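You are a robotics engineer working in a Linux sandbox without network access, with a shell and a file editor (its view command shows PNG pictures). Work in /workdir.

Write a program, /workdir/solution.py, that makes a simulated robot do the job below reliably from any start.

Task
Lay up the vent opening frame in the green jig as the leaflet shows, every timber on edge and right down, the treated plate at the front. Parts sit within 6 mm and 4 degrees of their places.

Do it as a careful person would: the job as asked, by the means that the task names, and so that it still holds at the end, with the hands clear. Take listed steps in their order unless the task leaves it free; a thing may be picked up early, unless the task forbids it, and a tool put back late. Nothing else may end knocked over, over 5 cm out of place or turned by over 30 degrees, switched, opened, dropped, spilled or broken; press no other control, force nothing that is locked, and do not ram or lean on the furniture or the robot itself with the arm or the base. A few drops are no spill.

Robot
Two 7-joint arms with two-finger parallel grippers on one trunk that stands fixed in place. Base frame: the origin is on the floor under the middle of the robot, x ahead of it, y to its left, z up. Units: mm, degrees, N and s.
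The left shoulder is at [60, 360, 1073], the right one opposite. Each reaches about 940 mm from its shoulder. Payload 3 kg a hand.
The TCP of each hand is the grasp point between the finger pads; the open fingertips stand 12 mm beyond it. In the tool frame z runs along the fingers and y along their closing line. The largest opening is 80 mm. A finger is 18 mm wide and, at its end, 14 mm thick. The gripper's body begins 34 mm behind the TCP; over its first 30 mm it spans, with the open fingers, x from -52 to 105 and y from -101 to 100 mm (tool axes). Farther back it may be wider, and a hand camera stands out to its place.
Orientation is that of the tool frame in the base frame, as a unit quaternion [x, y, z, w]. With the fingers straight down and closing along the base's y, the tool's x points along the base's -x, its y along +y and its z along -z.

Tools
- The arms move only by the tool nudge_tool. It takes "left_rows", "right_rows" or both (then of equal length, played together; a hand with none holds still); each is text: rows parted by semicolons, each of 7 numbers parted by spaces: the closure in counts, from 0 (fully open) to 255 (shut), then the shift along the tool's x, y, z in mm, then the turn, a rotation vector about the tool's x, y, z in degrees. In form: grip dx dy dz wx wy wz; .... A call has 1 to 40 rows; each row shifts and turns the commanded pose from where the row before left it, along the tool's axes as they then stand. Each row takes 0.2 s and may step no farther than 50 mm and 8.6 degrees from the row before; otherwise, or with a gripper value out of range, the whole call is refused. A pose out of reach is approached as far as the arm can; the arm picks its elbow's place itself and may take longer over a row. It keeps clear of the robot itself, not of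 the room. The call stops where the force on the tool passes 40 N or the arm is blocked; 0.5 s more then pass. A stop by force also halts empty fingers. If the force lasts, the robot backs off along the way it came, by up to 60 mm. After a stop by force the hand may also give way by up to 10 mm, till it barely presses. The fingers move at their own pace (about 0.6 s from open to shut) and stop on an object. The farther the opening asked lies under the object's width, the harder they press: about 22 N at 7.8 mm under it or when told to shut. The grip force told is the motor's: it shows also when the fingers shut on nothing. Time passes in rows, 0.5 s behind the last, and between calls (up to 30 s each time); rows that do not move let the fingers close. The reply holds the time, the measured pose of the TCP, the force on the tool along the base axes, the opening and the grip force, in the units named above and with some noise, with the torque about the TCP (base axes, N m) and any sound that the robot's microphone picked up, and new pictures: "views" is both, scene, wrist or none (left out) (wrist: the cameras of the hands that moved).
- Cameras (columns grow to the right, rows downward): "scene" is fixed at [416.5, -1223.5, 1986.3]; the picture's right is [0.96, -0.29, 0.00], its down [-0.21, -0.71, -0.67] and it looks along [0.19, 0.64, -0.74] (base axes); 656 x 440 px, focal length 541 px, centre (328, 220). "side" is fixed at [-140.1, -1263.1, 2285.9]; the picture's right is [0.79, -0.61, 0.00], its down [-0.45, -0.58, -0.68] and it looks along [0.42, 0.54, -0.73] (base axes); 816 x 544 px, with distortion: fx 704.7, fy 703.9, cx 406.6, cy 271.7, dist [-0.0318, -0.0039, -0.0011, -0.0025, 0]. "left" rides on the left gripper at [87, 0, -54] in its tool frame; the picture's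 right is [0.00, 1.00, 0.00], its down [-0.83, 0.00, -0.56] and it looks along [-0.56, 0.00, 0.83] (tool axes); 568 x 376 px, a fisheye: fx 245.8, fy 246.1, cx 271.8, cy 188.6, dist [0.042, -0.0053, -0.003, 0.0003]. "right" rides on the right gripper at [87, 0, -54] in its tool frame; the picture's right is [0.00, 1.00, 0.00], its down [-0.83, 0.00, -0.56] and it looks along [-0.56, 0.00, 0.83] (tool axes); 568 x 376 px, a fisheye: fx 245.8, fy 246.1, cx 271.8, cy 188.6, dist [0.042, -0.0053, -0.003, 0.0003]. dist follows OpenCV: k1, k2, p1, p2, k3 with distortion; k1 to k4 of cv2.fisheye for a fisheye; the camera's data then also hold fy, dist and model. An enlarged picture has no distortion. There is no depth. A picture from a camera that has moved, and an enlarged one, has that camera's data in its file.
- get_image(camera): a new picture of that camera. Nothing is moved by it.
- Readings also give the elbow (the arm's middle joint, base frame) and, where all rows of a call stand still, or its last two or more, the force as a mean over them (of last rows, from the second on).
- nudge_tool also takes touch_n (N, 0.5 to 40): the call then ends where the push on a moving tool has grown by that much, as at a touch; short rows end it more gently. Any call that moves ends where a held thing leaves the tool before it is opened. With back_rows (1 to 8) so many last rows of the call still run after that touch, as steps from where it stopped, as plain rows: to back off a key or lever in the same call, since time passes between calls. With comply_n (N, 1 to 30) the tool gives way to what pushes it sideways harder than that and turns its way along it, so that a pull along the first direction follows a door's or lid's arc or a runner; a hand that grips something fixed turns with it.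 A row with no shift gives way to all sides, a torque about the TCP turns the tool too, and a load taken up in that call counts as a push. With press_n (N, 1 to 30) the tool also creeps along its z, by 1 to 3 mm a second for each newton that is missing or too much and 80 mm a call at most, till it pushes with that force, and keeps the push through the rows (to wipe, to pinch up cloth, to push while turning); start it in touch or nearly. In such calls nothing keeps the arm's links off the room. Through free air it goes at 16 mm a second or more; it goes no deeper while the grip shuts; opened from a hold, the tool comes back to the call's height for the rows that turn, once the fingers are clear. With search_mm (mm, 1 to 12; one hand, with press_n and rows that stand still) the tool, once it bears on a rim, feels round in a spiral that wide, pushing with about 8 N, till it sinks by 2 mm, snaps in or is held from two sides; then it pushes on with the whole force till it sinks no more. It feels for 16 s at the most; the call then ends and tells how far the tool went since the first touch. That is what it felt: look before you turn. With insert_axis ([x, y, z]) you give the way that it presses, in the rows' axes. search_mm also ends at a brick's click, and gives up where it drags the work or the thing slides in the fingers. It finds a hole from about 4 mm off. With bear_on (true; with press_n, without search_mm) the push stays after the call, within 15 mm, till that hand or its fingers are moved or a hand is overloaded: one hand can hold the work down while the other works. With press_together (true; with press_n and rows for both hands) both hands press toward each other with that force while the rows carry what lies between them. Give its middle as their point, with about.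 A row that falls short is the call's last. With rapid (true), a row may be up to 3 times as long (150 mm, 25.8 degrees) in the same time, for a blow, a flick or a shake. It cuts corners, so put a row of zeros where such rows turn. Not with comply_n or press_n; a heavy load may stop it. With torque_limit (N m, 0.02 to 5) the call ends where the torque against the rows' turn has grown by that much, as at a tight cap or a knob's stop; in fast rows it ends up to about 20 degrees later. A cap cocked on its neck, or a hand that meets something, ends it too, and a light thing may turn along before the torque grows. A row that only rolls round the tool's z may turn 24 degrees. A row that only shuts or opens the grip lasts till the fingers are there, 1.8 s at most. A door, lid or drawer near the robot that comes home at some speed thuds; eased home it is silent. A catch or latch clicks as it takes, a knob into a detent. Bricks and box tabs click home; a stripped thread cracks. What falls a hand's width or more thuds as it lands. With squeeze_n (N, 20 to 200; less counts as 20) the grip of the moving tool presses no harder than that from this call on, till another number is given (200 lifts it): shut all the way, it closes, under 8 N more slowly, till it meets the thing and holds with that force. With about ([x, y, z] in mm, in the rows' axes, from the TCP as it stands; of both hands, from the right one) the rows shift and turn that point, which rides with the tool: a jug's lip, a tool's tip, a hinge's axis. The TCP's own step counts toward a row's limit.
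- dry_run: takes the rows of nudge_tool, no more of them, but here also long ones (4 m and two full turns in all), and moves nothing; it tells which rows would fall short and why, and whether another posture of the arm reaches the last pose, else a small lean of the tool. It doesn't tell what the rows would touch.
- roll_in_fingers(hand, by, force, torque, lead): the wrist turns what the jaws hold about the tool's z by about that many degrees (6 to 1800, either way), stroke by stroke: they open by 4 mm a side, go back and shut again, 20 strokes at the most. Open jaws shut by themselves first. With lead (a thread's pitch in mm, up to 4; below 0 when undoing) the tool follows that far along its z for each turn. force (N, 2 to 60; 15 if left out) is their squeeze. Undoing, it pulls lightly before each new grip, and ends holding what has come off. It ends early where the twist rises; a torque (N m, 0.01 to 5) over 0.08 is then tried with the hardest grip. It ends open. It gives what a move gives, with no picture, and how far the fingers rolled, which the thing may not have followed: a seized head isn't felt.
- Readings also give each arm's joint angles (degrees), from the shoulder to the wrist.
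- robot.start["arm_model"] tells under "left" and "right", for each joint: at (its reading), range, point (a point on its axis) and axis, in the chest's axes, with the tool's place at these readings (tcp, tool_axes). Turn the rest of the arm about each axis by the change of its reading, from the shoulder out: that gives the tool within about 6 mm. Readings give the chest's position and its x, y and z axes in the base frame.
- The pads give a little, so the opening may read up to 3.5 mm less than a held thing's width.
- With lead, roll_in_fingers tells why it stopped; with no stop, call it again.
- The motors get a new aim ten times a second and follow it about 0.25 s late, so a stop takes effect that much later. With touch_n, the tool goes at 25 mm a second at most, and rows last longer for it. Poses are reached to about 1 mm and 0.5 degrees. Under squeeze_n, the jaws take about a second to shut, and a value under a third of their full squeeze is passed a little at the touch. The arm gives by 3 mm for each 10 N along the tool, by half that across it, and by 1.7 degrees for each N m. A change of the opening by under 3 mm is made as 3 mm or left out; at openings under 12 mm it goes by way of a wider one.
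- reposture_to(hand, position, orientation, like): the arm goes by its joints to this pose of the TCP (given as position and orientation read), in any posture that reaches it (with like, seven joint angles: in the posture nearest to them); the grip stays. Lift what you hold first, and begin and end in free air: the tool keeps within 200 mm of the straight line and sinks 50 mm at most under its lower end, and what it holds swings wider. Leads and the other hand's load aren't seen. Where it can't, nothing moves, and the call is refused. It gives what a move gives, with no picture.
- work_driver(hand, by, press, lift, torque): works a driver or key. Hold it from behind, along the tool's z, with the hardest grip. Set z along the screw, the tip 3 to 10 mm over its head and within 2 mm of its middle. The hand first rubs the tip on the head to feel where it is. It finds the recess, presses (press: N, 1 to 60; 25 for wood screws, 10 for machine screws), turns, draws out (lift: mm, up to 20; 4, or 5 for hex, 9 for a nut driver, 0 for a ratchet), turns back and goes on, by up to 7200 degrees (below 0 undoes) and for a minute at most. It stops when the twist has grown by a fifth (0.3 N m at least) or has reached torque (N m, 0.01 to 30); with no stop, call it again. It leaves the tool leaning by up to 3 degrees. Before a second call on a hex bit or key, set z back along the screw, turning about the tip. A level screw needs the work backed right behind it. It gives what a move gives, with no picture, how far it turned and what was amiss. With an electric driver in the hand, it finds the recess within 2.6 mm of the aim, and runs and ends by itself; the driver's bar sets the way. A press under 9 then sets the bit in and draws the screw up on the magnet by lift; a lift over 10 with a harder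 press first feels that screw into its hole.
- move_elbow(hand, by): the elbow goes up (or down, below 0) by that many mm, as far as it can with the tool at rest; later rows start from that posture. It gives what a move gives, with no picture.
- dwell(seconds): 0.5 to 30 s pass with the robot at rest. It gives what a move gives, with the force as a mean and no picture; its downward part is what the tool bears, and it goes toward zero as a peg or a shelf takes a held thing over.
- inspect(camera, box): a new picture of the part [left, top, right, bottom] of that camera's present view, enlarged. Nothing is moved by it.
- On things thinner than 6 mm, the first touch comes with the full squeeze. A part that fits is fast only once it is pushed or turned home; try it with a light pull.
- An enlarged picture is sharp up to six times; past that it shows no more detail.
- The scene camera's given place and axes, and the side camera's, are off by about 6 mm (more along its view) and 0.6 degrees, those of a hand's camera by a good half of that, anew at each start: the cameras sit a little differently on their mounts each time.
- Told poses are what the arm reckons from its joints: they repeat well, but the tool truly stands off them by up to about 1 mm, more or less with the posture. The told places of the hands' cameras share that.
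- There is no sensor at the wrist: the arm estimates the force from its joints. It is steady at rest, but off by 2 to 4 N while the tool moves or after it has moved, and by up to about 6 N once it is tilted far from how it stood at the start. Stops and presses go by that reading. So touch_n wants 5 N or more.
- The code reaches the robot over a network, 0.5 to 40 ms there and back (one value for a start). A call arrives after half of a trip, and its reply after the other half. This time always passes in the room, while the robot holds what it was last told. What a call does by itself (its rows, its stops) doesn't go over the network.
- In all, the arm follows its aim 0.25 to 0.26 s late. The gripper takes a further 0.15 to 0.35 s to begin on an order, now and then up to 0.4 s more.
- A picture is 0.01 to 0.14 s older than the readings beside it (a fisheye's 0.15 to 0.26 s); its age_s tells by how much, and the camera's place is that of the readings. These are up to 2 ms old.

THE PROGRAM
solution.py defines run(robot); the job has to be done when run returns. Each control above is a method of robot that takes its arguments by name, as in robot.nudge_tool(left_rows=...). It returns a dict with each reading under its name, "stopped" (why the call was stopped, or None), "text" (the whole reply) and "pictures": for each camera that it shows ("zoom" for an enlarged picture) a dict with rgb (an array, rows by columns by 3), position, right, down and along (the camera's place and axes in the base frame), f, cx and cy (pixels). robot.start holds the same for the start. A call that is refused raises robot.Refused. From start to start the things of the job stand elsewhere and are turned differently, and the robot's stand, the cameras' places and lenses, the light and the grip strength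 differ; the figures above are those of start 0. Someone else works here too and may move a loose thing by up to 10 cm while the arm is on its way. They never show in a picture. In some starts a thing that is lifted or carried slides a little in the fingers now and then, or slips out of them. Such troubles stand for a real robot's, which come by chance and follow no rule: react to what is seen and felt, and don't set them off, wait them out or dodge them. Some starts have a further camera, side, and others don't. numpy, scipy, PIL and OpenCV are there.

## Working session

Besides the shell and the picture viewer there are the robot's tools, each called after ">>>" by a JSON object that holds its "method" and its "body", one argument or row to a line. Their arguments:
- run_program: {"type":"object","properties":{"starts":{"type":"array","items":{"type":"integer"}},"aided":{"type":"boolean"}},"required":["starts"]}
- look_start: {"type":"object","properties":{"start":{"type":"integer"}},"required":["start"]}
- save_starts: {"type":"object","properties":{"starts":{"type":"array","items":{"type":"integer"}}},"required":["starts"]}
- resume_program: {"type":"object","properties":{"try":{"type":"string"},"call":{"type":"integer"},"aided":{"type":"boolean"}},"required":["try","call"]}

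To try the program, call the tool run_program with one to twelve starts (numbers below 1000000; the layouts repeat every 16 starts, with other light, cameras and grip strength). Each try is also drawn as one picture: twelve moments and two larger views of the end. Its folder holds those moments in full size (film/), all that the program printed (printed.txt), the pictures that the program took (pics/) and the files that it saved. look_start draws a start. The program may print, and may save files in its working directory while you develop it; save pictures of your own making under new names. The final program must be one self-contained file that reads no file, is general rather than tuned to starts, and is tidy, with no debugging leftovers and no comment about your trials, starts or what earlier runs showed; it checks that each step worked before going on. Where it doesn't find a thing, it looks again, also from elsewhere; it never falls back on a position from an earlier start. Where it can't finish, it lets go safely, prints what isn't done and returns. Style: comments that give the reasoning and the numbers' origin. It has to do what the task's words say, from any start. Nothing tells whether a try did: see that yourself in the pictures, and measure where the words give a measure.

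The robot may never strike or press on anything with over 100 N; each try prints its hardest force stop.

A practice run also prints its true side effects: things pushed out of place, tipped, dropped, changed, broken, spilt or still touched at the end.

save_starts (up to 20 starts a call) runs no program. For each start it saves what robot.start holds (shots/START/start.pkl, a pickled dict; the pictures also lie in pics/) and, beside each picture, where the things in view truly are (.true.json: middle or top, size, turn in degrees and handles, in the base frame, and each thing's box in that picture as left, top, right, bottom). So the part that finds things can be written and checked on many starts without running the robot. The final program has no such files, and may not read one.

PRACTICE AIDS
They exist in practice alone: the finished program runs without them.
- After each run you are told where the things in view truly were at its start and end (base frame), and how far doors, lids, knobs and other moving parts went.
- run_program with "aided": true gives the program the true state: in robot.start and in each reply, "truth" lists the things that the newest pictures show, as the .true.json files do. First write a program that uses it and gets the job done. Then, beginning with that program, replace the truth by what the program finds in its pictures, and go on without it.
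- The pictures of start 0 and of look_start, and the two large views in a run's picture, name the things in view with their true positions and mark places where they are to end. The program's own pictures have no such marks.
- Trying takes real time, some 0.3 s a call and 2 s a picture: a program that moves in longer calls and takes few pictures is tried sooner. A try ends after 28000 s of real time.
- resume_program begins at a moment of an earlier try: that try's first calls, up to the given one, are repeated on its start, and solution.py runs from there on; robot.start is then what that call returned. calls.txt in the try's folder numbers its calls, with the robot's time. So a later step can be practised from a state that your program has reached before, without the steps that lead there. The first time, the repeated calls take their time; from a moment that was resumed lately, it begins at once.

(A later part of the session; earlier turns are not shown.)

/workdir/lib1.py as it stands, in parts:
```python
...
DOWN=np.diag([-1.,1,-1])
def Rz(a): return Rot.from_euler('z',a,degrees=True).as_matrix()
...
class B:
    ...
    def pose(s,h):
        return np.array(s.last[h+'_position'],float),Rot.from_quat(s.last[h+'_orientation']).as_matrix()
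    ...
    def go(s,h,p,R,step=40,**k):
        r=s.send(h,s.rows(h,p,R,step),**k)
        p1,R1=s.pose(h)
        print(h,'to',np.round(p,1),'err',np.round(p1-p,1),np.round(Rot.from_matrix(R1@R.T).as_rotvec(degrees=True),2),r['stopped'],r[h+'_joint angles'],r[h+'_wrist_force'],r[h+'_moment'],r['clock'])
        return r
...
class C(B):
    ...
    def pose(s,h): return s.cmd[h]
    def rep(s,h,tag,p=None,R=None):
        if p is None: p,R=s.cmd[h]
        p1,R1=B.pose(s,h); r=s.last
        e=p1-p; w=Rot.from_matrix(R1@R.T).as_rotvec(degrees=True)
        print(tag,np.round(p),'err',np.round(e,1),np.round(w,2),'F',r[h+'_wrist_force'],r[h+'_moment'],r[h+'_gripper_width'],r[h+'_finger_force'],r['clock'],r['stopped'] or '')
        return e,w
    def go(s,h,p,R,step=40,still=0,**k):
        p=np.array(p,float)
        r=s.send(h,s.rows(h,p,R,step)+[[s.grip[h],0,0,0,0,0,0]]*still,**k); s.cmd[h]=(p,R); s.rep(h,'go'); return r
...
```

View /workdir/tmp/a.jpg

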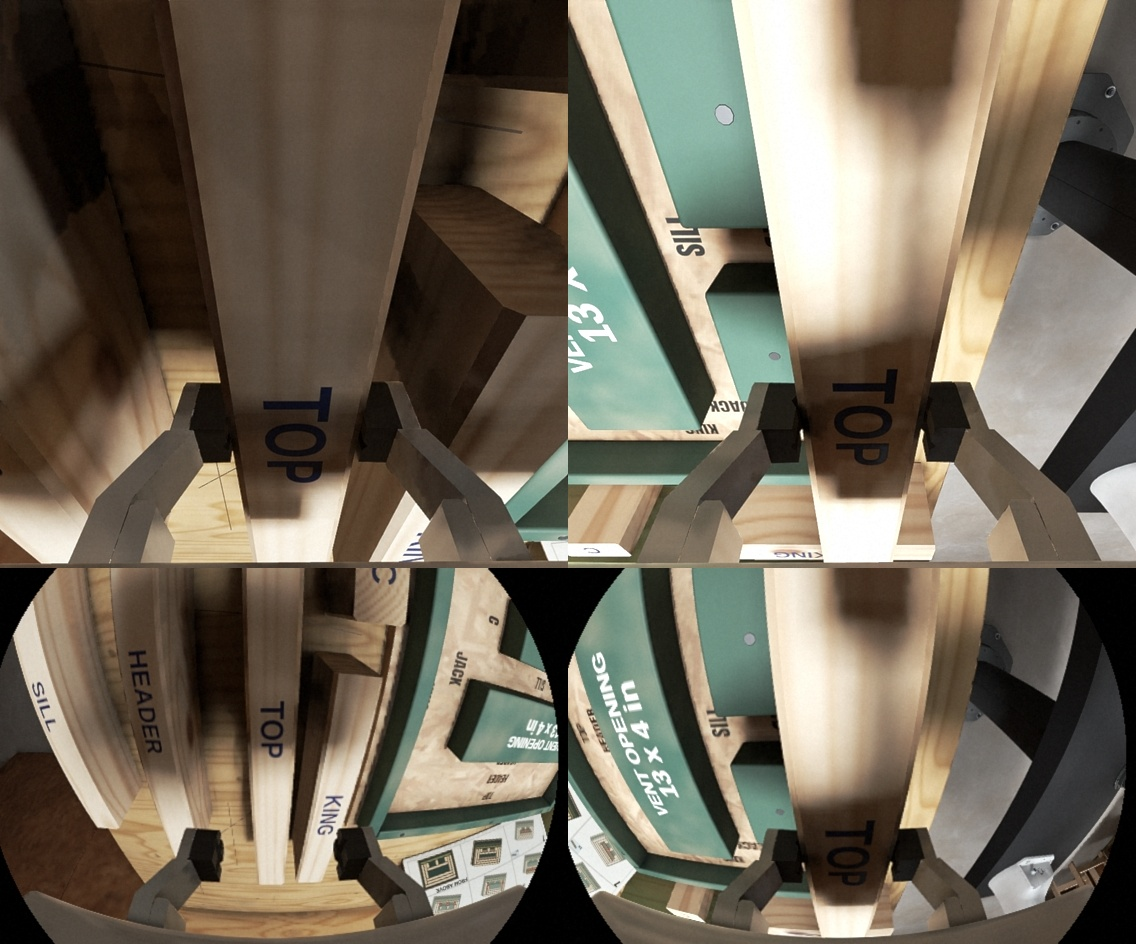

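>>> {"method": "run_program", "body": {
  "starts": [7],
  "aided": true
}}

```text
start 7: the program ran to its end; ended at 72 s after 65 calls; force stops 0; side effects: vf top is still touched; picture: runs/006_start7/film.png
truly, at the start (base frame, mm): treated sole plate middle [698.0, 257.0, 844.0], turned 0.0 degrees; top plate middle [751.0, -554.0, 844.0], turned 1.0 degrees; king stud middle [604.0, 180.0, 844.0], turned -1.0 degrees; king stud middle [838.0, -484.0, 844.0], turned -1.0 degrees; header piece middle [698.0, 322.0, 844.0], turned 3.0 degrees; header piece middle [767.0, -639.0, 844.0], turned 0.0 degrees; jack stud middle [549.0, 446.0, 844.0], turned 13.0 degrees; jack stud middle [819.0, 451.0, 844.0], turned 25.0 degrees; cripple block middle [836.0, 189.0, 844.0], turned 1.0 degrees; cripple block middle [614.0, -475.0, 844.0], turned -10.0 degrees; cripple block middle [490.0, -478.0, 844.0], turned -16.0 degrees; rough sill middle [715.0, -729.0, 844.0], turned 8.0 degrees
truly, at the end (base frame, mm): treated sole plate middle [698.0, 257.0, 844.0], turned 0.0 degrees; top plate middle [548.0, -152.0, 907.0], turned 90.0 degrees; king stud middle [604.0, 180.0, 844.0], turned -1.0 degrees; king stud middle [838.0, -484.0, 844.0], turned -1.0 degrees; header piece middle [698.0, 322.0, 844.0], turned 3.0 degrees; header piece middle [767.0, -639.0, 844.0], turned 0.0 degrees; jack stud middle [549.0, 446.0, 844.0], turned 13.0 degrees; jack stud middle [819.0, 451.0, 844.0], turned 25.0 degrees; cripple block middle [836.0, 189.0, 844.0], turned 1.0 degrees; cripple block middle [614.0, -475.0, 844.0], turned -10.0 degrees; cripple block middle [490.0, -478.0, 844.0], turned -16.0 degrees; rough sill middle [715.0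, -729.0, 844.0], turned 8.0 degrees
 943.] err [0.1 0.3 0.1] [ 0.08  0.08 -0.16] F [-0.4, -0.1, -8.7] [0.03, -0.1, 0.0] 37.9 39.1 50.6 
go [ 548. -149.  929.] err [ 0.6 -0.5  0.1] [ 0.08  0.08 -0.16] F [-1.5, 0.8, -7.0] [0.0, -0.21, 0.04] 37.9 38.4 52.6 
[([548.0, -149.0, 893.0], 90.0, 0, [849.0, 938.0])]
go [ 548. -149.  943.] err [ 0.6 -0.3 -0.1] [ 0.08  0.08 -0.16] F [-0.2, -1.1, -7.5] [0.08, -0.03, -0.02] 37.9 38.8 53.5 
OFFSET 0 -1
go [ 548. -151.  943.] err [0.2 0.4 0.5] [ 0.08  0.08 -0.16] F [-0.4, 0.3, -7.5] [-0.07, -0.04, -0.06] 37.9 39.2 54.3 
go [ 548. -151.  929.] err [0.5 0.  0.4] [-0.08  0.08 -0.16] F [-0.3, 1.7, -6.4] [-0.17, -0.02, 0.05] 37.9 38.9 56.2 
[([548.0, -151.0, 894.0], 90.0, 0, [848.0, 940.0])]
go [ 548. -151.  943.] err [ 0.5 -0.2  0.7] [ 0.08  0.08 -0.16] F [0.0, 0.9, -9.3] [-0.09, -0.05, -0.13] 37.9 38.9 57.2 
OFFSET 0 1.7
go [ 548. -148.  943.] err [ 0.3 -0.5  0.1] [ 0.08  0.08 -0.08] F [0.1, 0.6, -8.4] [-0.08, 0.08, -0.05] 37.9 38.5 57.9 
go [ 548. -148.  929.] err [ 0.5 -1.   0.4] [ 0.49  0.16 -0.16] F [0.8, -3.7, -5.5] [0.41, 0.03, 0.02] 37.9 39.0 59.9 
[([548.0, -149.0, 894.0], 90.0, 0, [847.0, 940.0])]
go [ 548. -148.  943.] err [0.1 0.4 0.2] [ 0.08  0.08 -0.16] F [0.6, -0.9, -7.4] [0.06, 0.16, -0.1] 37.9 39.3 60.8 
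OFFSET 0 -1.7
go [ 548. -152.  943.] err [ 0.5  0.1 -0.4] [ 0.08  0.08 -0.16] F [2.3, -0.9, -7.1] [0.01, 0.4, -0.14] 37.9 39.1 61.6 
go [ 548. -152.  929.] err [0.4 0.5 1. ] [-0.24  0.08 -0.16] F [-0.9, 2.5, -3.7] [-0.2, 0.14, 0.03] 37.9 38.6 63.5 
[([548.0, -151.0, 894.0], 90.0, 0, [848.0, 940.0])]
go [ 548. -152.  943.] err [0.4 0.  0.1] [ 0.08  0.08 -0.16] F [0.1, 0.8, -9.1] [-0.08, 0.03, -0.02] 37.9 39.4 64.5 
OFFSET 0 2.5
go [ 548. -148.  943.] err [ 0.7 -0.4  0. ] [ 0.08  0.08 -0.16] F [-0.3, 0.0, -8.7] [-0.1, -0.02, -0.07] 37.9 39.0 65.2 
go [ 548. -148.  929.] err [ 0.9 -1.   1.3] [ 0.65 -0.    0.  ] F [0.4, -2.3, -6.5] [0.04, 0.05, 0.0] 37.9 38.9 67.1 
[([549.0, -148.0, 894.0], 90.0, 1, [847.0, 942.0])]
go [ 548. -148.  943.] err [0.2 0.2 0.3] [ 0.    0.   -0.08] F [-0.1, 0.7, -9.5] [-0.18, -0.06, -0.1] 37.9 38.5 68.1 
OFFSET 0 -2.5
go [ 548. -152.  943.] err [ 0.9 -0.2  0.5] [ 0.    0.   -0.08] F [-0.1, 1.0, -8.2] [-0.08, 0.01, 0.03] 37.9 38.9 68.9 
go [ 548. -152.  929.] err [0.7 1.  1.4] [-0.57 -0.08  0.  ] F [-1.2, 3.7, -4.1] [-0.23, -0.22, 0.06] 37.9 38.7 70.8 
[([548.0, -152.0, 895.0], 90.0, 1, [848.0, 941.0])]
go [ 548. -152.  943.] err [ 0.3  0.2 -0.1] [ 0.    0.   -0.08] F [-1.8, -0.9, -9.3] [0.08, -0.18, 0.07] 37.9 39.3 71.8
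```

```bash
cd /workdir; grep -A3 OFFSET runs/006_start7/printed.txt | grep -v '943.\]' | grep -v '^--' | cut -c1-135
```

```text
OFFSET 0 0
go [ 548. -150.  929.] err [0.5 0.3 0.6] [-0.24  0.08 -0.16] F [-0.2, 1.3, -5.6] [-0.19, 0.05, -0.01] 37.9 39.1 19.8 
[([548.0, -150.0, 894.0], 90.0, 0, [849.0, 939.0])]
OFFSET 1.5 0
go [ 550. -150.  929.] err [ 0.5 -0.4  0.5] [-0.24  0.08 -0.16] F [-1.1, 0.2, -7.2] [-0.13, 0.0, 0.1] 37.9 38.6 23.4 
[([550.0, -150.0, 894.0], 90.0, 0, [849.0, 939.0])]
OFFSET -1.5 0
go [ 546. -150.  929.] err [ 1.1 -0.1  1.2] [-0.24 -0.24 -0.16] F [1.1, 0.1, -3.9] [-0.2, -0.22, -0.07] 37.9 38.6 27.1 
[([548.0, -150.0, 895.0], 90.0, 0, [850.0, 940.0])]
OFFSET 2.2 0
go [ 550. -150.  929.] err [0.  0.  0.9] [-0.08  0.08 -0.08] F [-1.3, 0.0, -7.3] [-0.12, -0.05, 0.07] 37.9 38.4 30.7 
[([550.0, -150.0, 894.0], 90.0, 0, [849.0, 939.0])]
OFFSET -2.2 0
go [ 546. -150.  929.] err [1.6 0.3 1.5] [-0.24 -0.08 -0.16] F [1.9, 0.7, -4.5] [-0.37, -0.22, -0.02] 37.9 39.2 34.3 
[([547.0, -150.0, 895.0], 90.0, 0, [850.0, 940.0])]
OFFSET 3 0
go [ 551. -150.  929.] err [0.3 0.  1.9] [ 0.08  0.24 -0.08] F [-2.6, 1.3, -1.9] [-0.62, -0.04, -0.12] 37.9 39.3 38.0 
[([551.0, -150.0, 895.0], 90.0, 0, [850.0, 940.0])]
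OFFSET -3 0
go [ 545. -150.  929.] err [1.6 0.  2.5] [-0.   -0.32 -0.16] F [2.8, 1.2, -3.0] [0.04, -0.14, 0.21] 37.9 39.2 41.6 
[([546.0, -150.0, 896.0], 90.0, 0, [851.0, 941.0])]
OFFSET 4 0
go [ 552. -150.  929.] err [ 0.3 -0.1  3.1] [ 0.16  0.16 -0.08] F [-1.9, -0.6, -1.5] [-0.17, 0.28, -0.08] 37.9 39.0 45.3 
[([552.0, -150.0, 896.0], 90.0, 0, [852.0, 941.0])]
OFFSET -4 0
go [ 544. -150.  929.] err [ 1.7 -0.1  3.1] [-0.   -0.32 -0.08] F [4.2, 0.4, -2.5] [-0.11, 0.04, 0.07] 37.9 39.3 48.9 
[([546.0, -150.0, 897.0], 90.0, 0, [852.0, 942.0])]
OFFSET 0 1
go [ 548. -149.  929.] err [ 0.6 -0.5  0.1] [ 0.08  0.08 -0.16] F [-1.5, 0.8, -7.0] [0.0, -0.21, 0.04] 37.9 38.4 52.6 
[([548.0, -149.0, 893.0], 90.0, 0, [849.0, 938.0])]
OFFSET 0 -1
go [ 548. -151.  929.] err [0.5 0.  0.4] [-0.08  0.08 -0.16] F [-0.3, 1.7, -6.4] [-0.17, -0.02, 0.05] 37.9 38.9 56.2 
[([548.0, -151.0, 894.0], 90.0, 0, [848.0, 940.0])]
OFFSET 0 1.7
go [ 548. -148.  929.] err [ 0.5 -1.   0.4] [ 0.49  0.16 -0.16] F [0.8, -3.7, -5.5] [0.41, 0.03, 0.02] 37.9 39.0 59.9 
[([548.0, -149.0, 894.0], 90.0, 0, [847.0, 940.0])]
OFFSET 0 -1.7
go [ 548. -152.  929.] err [0.4 0.5 1. ] [-0.24  0.08 -0.16] F [-0.9, 2.5, -3.7] [-0.2, 0.14, 0.03] 37.9 38.6 63.5 
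[([548.0, -151.0, 894.0], 90.0, 0, [848.0, 940.0])]
OFFSET 0 2.5
go [ 548. -148.  929.] err [ 0.9 -1.   1.3] [ 0.65 -0.    0.  ] F [0.4, -2.3, -6.5] [0.04, 0.05, 0.0] 37.9 38.9 67.1 
[([549.0, -148.0, 894.0], 90.0, 1, [847.0, 942.0])]
OFFSET 0 -2.5
go [ 548. -152.  929.] err [0.7 1.  1.4] [-0.57 -0.08  0.  ] F [-1.2, 3.7, -4.1] [-0.23, -0.22, 0.06] 37.9 38.7 70.8 
[([548.0, -152.0, 895.0], 90.0, 1, [848.0, 941.0])]
```

```bash
cd /workdir; cp lib1.py solution.py; cat >> solution.py <<'E'
def run(robot):
    b=C(robot); h='right'
    def touch(p,d,n=8):
        p=np.array(p,float)
        b.go(h,p+[0,0,100],DOWN); b.go(h,p,DOWN,20)
        r=b.go(h,p-[0,0,d],DOWN,1.5,touch_n=n); b.cmd[h]=(np.array([p[0],p[1],r[h+'_position'][2]]),DOWN)
        print('#T',p,r[h+'_position'],r[h+'_wrist_force'],r[h+'_gripper_width'],bool(r['stopped']))
        b.go(h,p+[0,0,100],DOWN); b.rep(h,'#after')
    b.grip[h]=255
    b.go(h,[720,-150,1000],DOWN)
    touch([720,-150,885],30); touch([820,-300,850],35); touch([455,-200,830],30)
    b.grip[h]=120
    touch([455,-200,830],30); b.go(h,[455,-200,1000],DOWN); touch([720,-150,885],30)
    t=[t for t in robot.start['truth'] if t['name']=='top plate'][0]
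    x,y,_=t['centre']; R=Rz(t['yaw'])@DOWN
    b.grip[h]=95
    b.go(h,[x,y,1000],R)
    b.go(h,[x,y,880],R,10)
    b.grip[h]=255
    b.go(h,[x,y,880],R,5,still=6)
    b.go(h,[x,y,1000],R,20)
    R=Rz(90)@DOWN
    b.go(h,[548,-150,1000],R,30)
    for dx,dy in [(0,0),(2,0),(-2,0),(3,0),(-3,0),(4,0),(-4,0),(170,0),(0,1.7),(0,-1.7),(0,2.5),(0,-2.5),(0,3.5)]:
        p=np.array([548+dx,-150+dy,950.])
        b.go(h,p,R,10); b.rep(h,'#OFFSET %s %s'%(dx,dy))
        r=b.go(h,p-[0,0,32],R,2,touch_n=14); b.rep(h,'#')
        if r['stopped']: b.cmd[h]=(np.array([p[0],p[1],r[h+'_position'][2]]),R)
        r=robot.get_image(camera=h); print('#',[ (t['centre'],t['yaw'],t['tilt'],t['foot_top_z']) for t in r['truth'] if t['name']=='top plate'])
        b.go(h,p,R,10)
    print(' '*2000)
E
```

```text
(no output)
```

>>> {"method": "run_program", "body": {
  "starts": [7],
  "aided": true
}}

```text
start 7: the program ran to its end; ended at 136 s after 79 calls; force stops 0; side effects: vf top is still touched; picture: runs/007_start7/film.png
truly, at the start (base frame, mm): treated sole plate middle [698.0, 257.0, 844.0], turned 0.0 degrees; top plate middle [751.0, -554.0, 844.0], turned 1.0 degrees; king stud middle [604.0, 180.0, 844.0], turned -1.0 degrees; king stud middle [838.0, -484.0, 844.0], turned -1.0 degrees; header piece middle [698.0, 322.0, 844.0], turned 3.0 degrees; header piece middle [767.0, -639.0, 844.0], turned 0.0 degrees; jack stud middle [549.0, 446.0, 844.0], turned 13.0 degrees; jack stud middle [819.0, 451.0, 844.0], turned 25.0 degrees; cripple block middle [836.0, 189.0, 844.0], turned 1.0 degrees; cripple block middle [614.0, -475.0, 844.0], turned -10.0 degrees; cripple block middle [490.0, -478.0, 844.0], turned -16.0 degrees; rough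 sill middle [715.0, -729.0, 844.0], turned 8.0 degrees
truly, at the end (base frame, mm): treated sole plate middle [698.0, 257.0, 844.0], turned 0.0 degrees; top plate middle [549.0, -149.0, 909.0], turned 90.0 degrees; king stud middle [604.0, 180.0, 844.0], turned -1.0 degrees; king stud middle [838.0, -484.0, 844.0], turned -1.0 degrees; header piece middle [698.0, 322.0, 844.0], turned 3.0 degrees; header piece middle [767.0, -639.0, 844.0], turned 0.0 degrees; jack stud middle [549.0, 446.0, 844.0], turned 13.0 degrees; jack stud middle [819.0, 451.0, 844.0], turned 25.0 degrees; cripple block middle [836.0, 189.0, 844.0], turned 1.0 degrees; cripple block middle [614.0, -475.0, 844.0], turned -10.0 degrees; cripple block middle [490.0, -478.0, 844.0], turned -16.0 degrees; rough sill middle [715.0, -729.0, 844.0], turned 8.0 degrees
2.1 -0.6 -0.6] [0.   0.16 0.  ] F [-1.1, -1.2, -8.0] [0.13, -0.1, 0.06] 37.9 38.4 130.9 
go [ 548. -146.  918.] err [ 2.5 -0.1  0.1] [0.41 0.08 0.  ] F [-0.4, -1.7, -6.6] [0.39, 0.06, 0.09] 37.9 38.5 134.6 
# [ 548. -146.  918.] err [ 2.5 -0.1  0.1] [0.41 0.08 0.  ] F [-0.4, -1.7, -6.6] [0.39, 0.06, 0.09] 37.9 38.5 134.6 
# [([550.0, -149.0, 877.0], 90.0, 4, [818.0, 937.0])]
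go [ 548. -146.  950.] err [ 1.7 -0.4 -0.4] [-0.08  0.08  0.  ] F [2.0, 1.0, -7.9] [-0.08, 0.24, -0.03] 37.9 38.5 136.0
```

```bash
cd /workdir; grep '^#' runs/007_start7/printed.txt | cut -c1-130
```

```text
#T [ 720. -150.  885.] [720.1, -150.3, 868.2] [-1.9, 0.3, 1.2] 0.0 True
#after [ 720. -150.  985.] err [0.1 0.  0. ] [ 0.    0.23 -0.11] F [-0.1, 1.3, -1.3] [-0.13, 0.1, -0.04] 0.0 30.8 9.0 
#T [ 820. -300.  850.] [820.0, -300.5, 830.2] [0.1, 0.2, -1.4] 0.0 True
#after [ 820. -300.  950.] err [-0.3 -0.5  0.3] [ 0.    0.11 -0.11] F [0.5, -1.9, -0.4] [0.12, 0.15, -0.02] 0.0 30.3 17.2 
#T [ 455. -200.  830.] [454.6, -200.5, 812.2] [0.4, 1.0, 1.9] 0.0 True
#after [ 455. -200.  930.] err [-0.5 -0.4 -0.4] [ 0.    0.11 -0.11] F [-1.1, 1.9, 0.5] [-0.21, -0.03, -0.15] 0.0 30.3 26.1 
#T [ 455. -200.  830.] [454.5, -200.3, 812.4] [-1.2, -0.8, 0.4] 42.6 True
#after [ 455. -200.  930.] err [-0.3 -0.7 -0.7] [ 0.    0.11 -0.11] F [-0.1, -0.6, -2.1] [0.02, 0.03, 0.02] 42.8 0.0 33.5 
#T [ 720. -150.  885.] [720.6, -150.5, 868.3] [-0.3, 1.0, 0.2] 42.8 True
#after [ 720. -150.  985.] err [ 0.3 -0.6 -0.4] [0. 0. 0.] F [0.6, -0.9, -0.8] [0.12, 0.21, 0.03] 42.8 0.1 42.8 
#OFFSET 0 0 [ 548. -150.  950.] err [ 0.5 -0.2  0. ] [-0.16  0.   -0.32] F [0.5, 0.1, -6.2] [-0.05, 0.15, 0.05] 37.9 39.4 57.8 
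# [ 548. -150.  918.] err [0.3 2.5 1.9] [-0.81  0.    0.  ] F [0.3, 8.6, -2.5] [-0.57, 0.13, -0.05] 37.9 38.6 61.5 
# [([548.0, -149.0, 884.0], 90.0, 2, [830.0, 939.0])]
#OFFSET 2 0 [ 550. -150.  950.] err [ 0.4 -0.2 -0.4] [ 0.    0.16 -0.16] F [-0.5, 0.3, -9.1] [0.01, 0.1, 0.1] 37.9 39.3 63.7 
# [ 550. -150.  918.] err [0.3 2.  1.9] [-0.73  0.08  0.  ] F [-2.2, 6.1, -3.3] [-0.47, -0.02, 0.06] 37.9 38.7 67.4 
# [([550.0, -150.0, 884.0], 90.0, 3, [826.0, 942.0])]
#OFFSET -2 0 [ 546. -150.  950.] err [ 0.9 -0.5  0.1] [ 0.08  0.08 -0.16] F [-0.3, 0.2, -9.1] [0.01, -0.02, -0.08] 37.9 38.7 69.6 
# [ 546. -150.  918.] err [1.8 1.2 1.6] [-0.49 -0.32  0.  ] F [2.6, 1.6, -3.9] [-0.01, -0.27, 0.03] 37.9 39.0 73.3 
# [([548.0, -151.0, 884.0], 90.0, 4, [824.0, 943.0])]
#OFFSET 3 0 [ 551. -150.  950.] err [ 0.4 -0.9  0.3] [0.   0.16 0.  ] F [-1.4, 0.4, -8.7] [0.06, -0.22, 0.04] 37.9 38.8 75.5 
# [ 551. -150.  918.] err [-0.2  1.3  1.7] [-0.57  0.57  0.  ] F [-4.8, 4.8, -3.5] [-0.5, 0.29, -0.05] 37.9 38.6 79.2 
# [([550.0, -151.0, 883.0], 90.0, 4, [824.0, 943.0])]
#OFFSET -3 0 [ 545. -150.  950.] err [ 0.9 -0.6  0.4] [0.   0.16 0.  ] F [0.0, -0.8, -9.3] [0.07, 0.03, 0.01] 37.9 38.8 81.3 
# [ 545. -150.  918.] err [2.4 1.8 2.7] [-0.41 -0.57  0.  ] F [5.0, 3.5, -4.5] [-0.1, -0.14, -0.15] 37.9 38.6 85.0 
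# [([548.0, -150.0, 884.0], 90.0, 3, [825.0, 943.0])]
#OFFSET 4 0 [ 552. -150.  950.] err [ 0.4 -1.   0.3] [0.   0.16 0.  ] F [0.2, -1.2, -8.7] [0.15, 0.09, -0.16] 37.9 38.4 87.1 
# [ 552. -150.  918.] err [-0.4  0.  14.9] [-0.24  0.89  0.  ] F [-3.0, 0.1, -6.3] [-0.09, 0.38, -0.02] 37.9 38.4 90.1 stopped in 
# [([551.0, -152.0, 893.0], 90.0, 3, [837.0, 949.0])]
#OFFSET -4 0 [ 544. -150.  950.] err [ 0.6 -0.7  0.8] [-0.16 -0.16  0.  ] F [1.0, 1.4, -7.4] [-0.14, 0.15, -0.07] 37.9 38.9 91.8 
# [ 544. -150.  918.] err [ 2.5 -0.4 16.8] [-0.24 -0.41  0.  ] F [2.2, 0.3, -10.3] [-0.03, -0.2, -0.07] 37.9 38.8 94.8 stopped in 
# [([547.0, -151.0, 894.0], 90.0, 1, [848.0, 941.0])]
#OFFSET 170 0 [ 718. -150.  950.] err [ 1.3  0.  -0.4] [-0.24 -0.08  0.  ] F [-1.4, 1.1, -8.0] [-0.19, -0.01, -0.03] 37.9 38.7 99.
# [ 718. -150.  918.] err [ 1.9 -0.9 23.1] [-0.16  0.   -0.16] F [0.9, 1.6, -5.2] [-0.06, 0.01, 0.07] 37.9 38.5 102.4 stopped in r
# [([720.0, -151.0, 901.0], 90.0, 0, [856.0, 945.0])]
#OFFSET 0 1.7 [ 548. -148.  950.] err [ 2.2 -0.1  0.1] [-0.08 -0.08  0.  ] F [1.7, 0.8, -8.4] [-0.12, 0.27, -0.02] 37.9 38.9 107.3
# [ 548. -148.  918.] err [ 2.5 -3.8  0.6] [ 0.08  0.08 -0.08] F [-2.1, -8.9, -4.6] [0.05, 0.08, 0.17] 37.9 38.6 111.1 
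# [([550.0, -151.0, 878.0], 90.0, 3, [823.0, 933.0])]
#OFFSET 0 -1.7 [ 548. -152.  950.] err [ 2.2  0.  -0.5] [-0.08 -0.08 -0.08] F [-1.1, 1.8, -7.6] [-0.18, 0.05, 0.04] 37.9 38.7 113.
# [ 548. -152.  918.] err [1.9 4.8 2.2] [-0.41 -0.24  0.  ] F [-0.5, 12.6, -2.1] [-0.31, -0.07, -0.14] 37.9 38.7 116.9 
# [([550.0, -149.0, 880.0], 90.0, 4, [820.0, 940.0])]
#OFFSET 0 2.5 [ 548. -148.  950.] err [ 1.9 -0.5  0. ] [-0.08 -0.08  0.  ] F [0.1, -1.3, -8.3] [0.17, 0.1, -0.01] 37.9 38.1 119.0 
# [ 548. -148.  918.] err [ 2.  -0.6 -0.5] [ 0.08 -0.08  0.  ] F [1.3, 0.9, -7.1] [-0.21, 0.18, 0.02] 37.9 38.8 122.8 
# [([550.0, -149.0, 877.0], 90.0, 2, [823.0, 931.0])]
#OFFSET 0 -2.5 [ 548. -152.  950.] err [ 2.4 -0.1  0.1] [-0.08 -0.08 -0.08] F [-0.3, 1.8, -9.2] [-0.1, -0.01, 0.08] 37.9 38.4 124.
# [ 548. -152.  918.] err [ 1.6 -0.8  4.2] [-0.32  0.    0.  ] F [-1.2, 0.3, -5.0] [0.17, 0.04, 0.16] 37.9 38.6 129.0 stopped in r
# [([550.0, -156.0, 882.0], 90.0, 5, [818.0, 945.0])]
#OFFSET 0 3.5 [ 548. -146.  950.] err [ 2.1 -0.6 -0.6] [0.   0.16 0.  ] F [-1.1, -1.2, -8.0] [0.13, -0.1, 0.06] 37.9 38.4 130.9 
# [ 548. -146.  918.] err [ 2.5 -0.1  0.1] [0.41 0.08 0.  ] F [-0.4, -1.7, -6.6] [0.39, 0.06, 0.09] 37.9 38.5 134.6 
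# [([550.0, -149.0, 877.0], 90.0, 4, [818.0, 937.0])]
```

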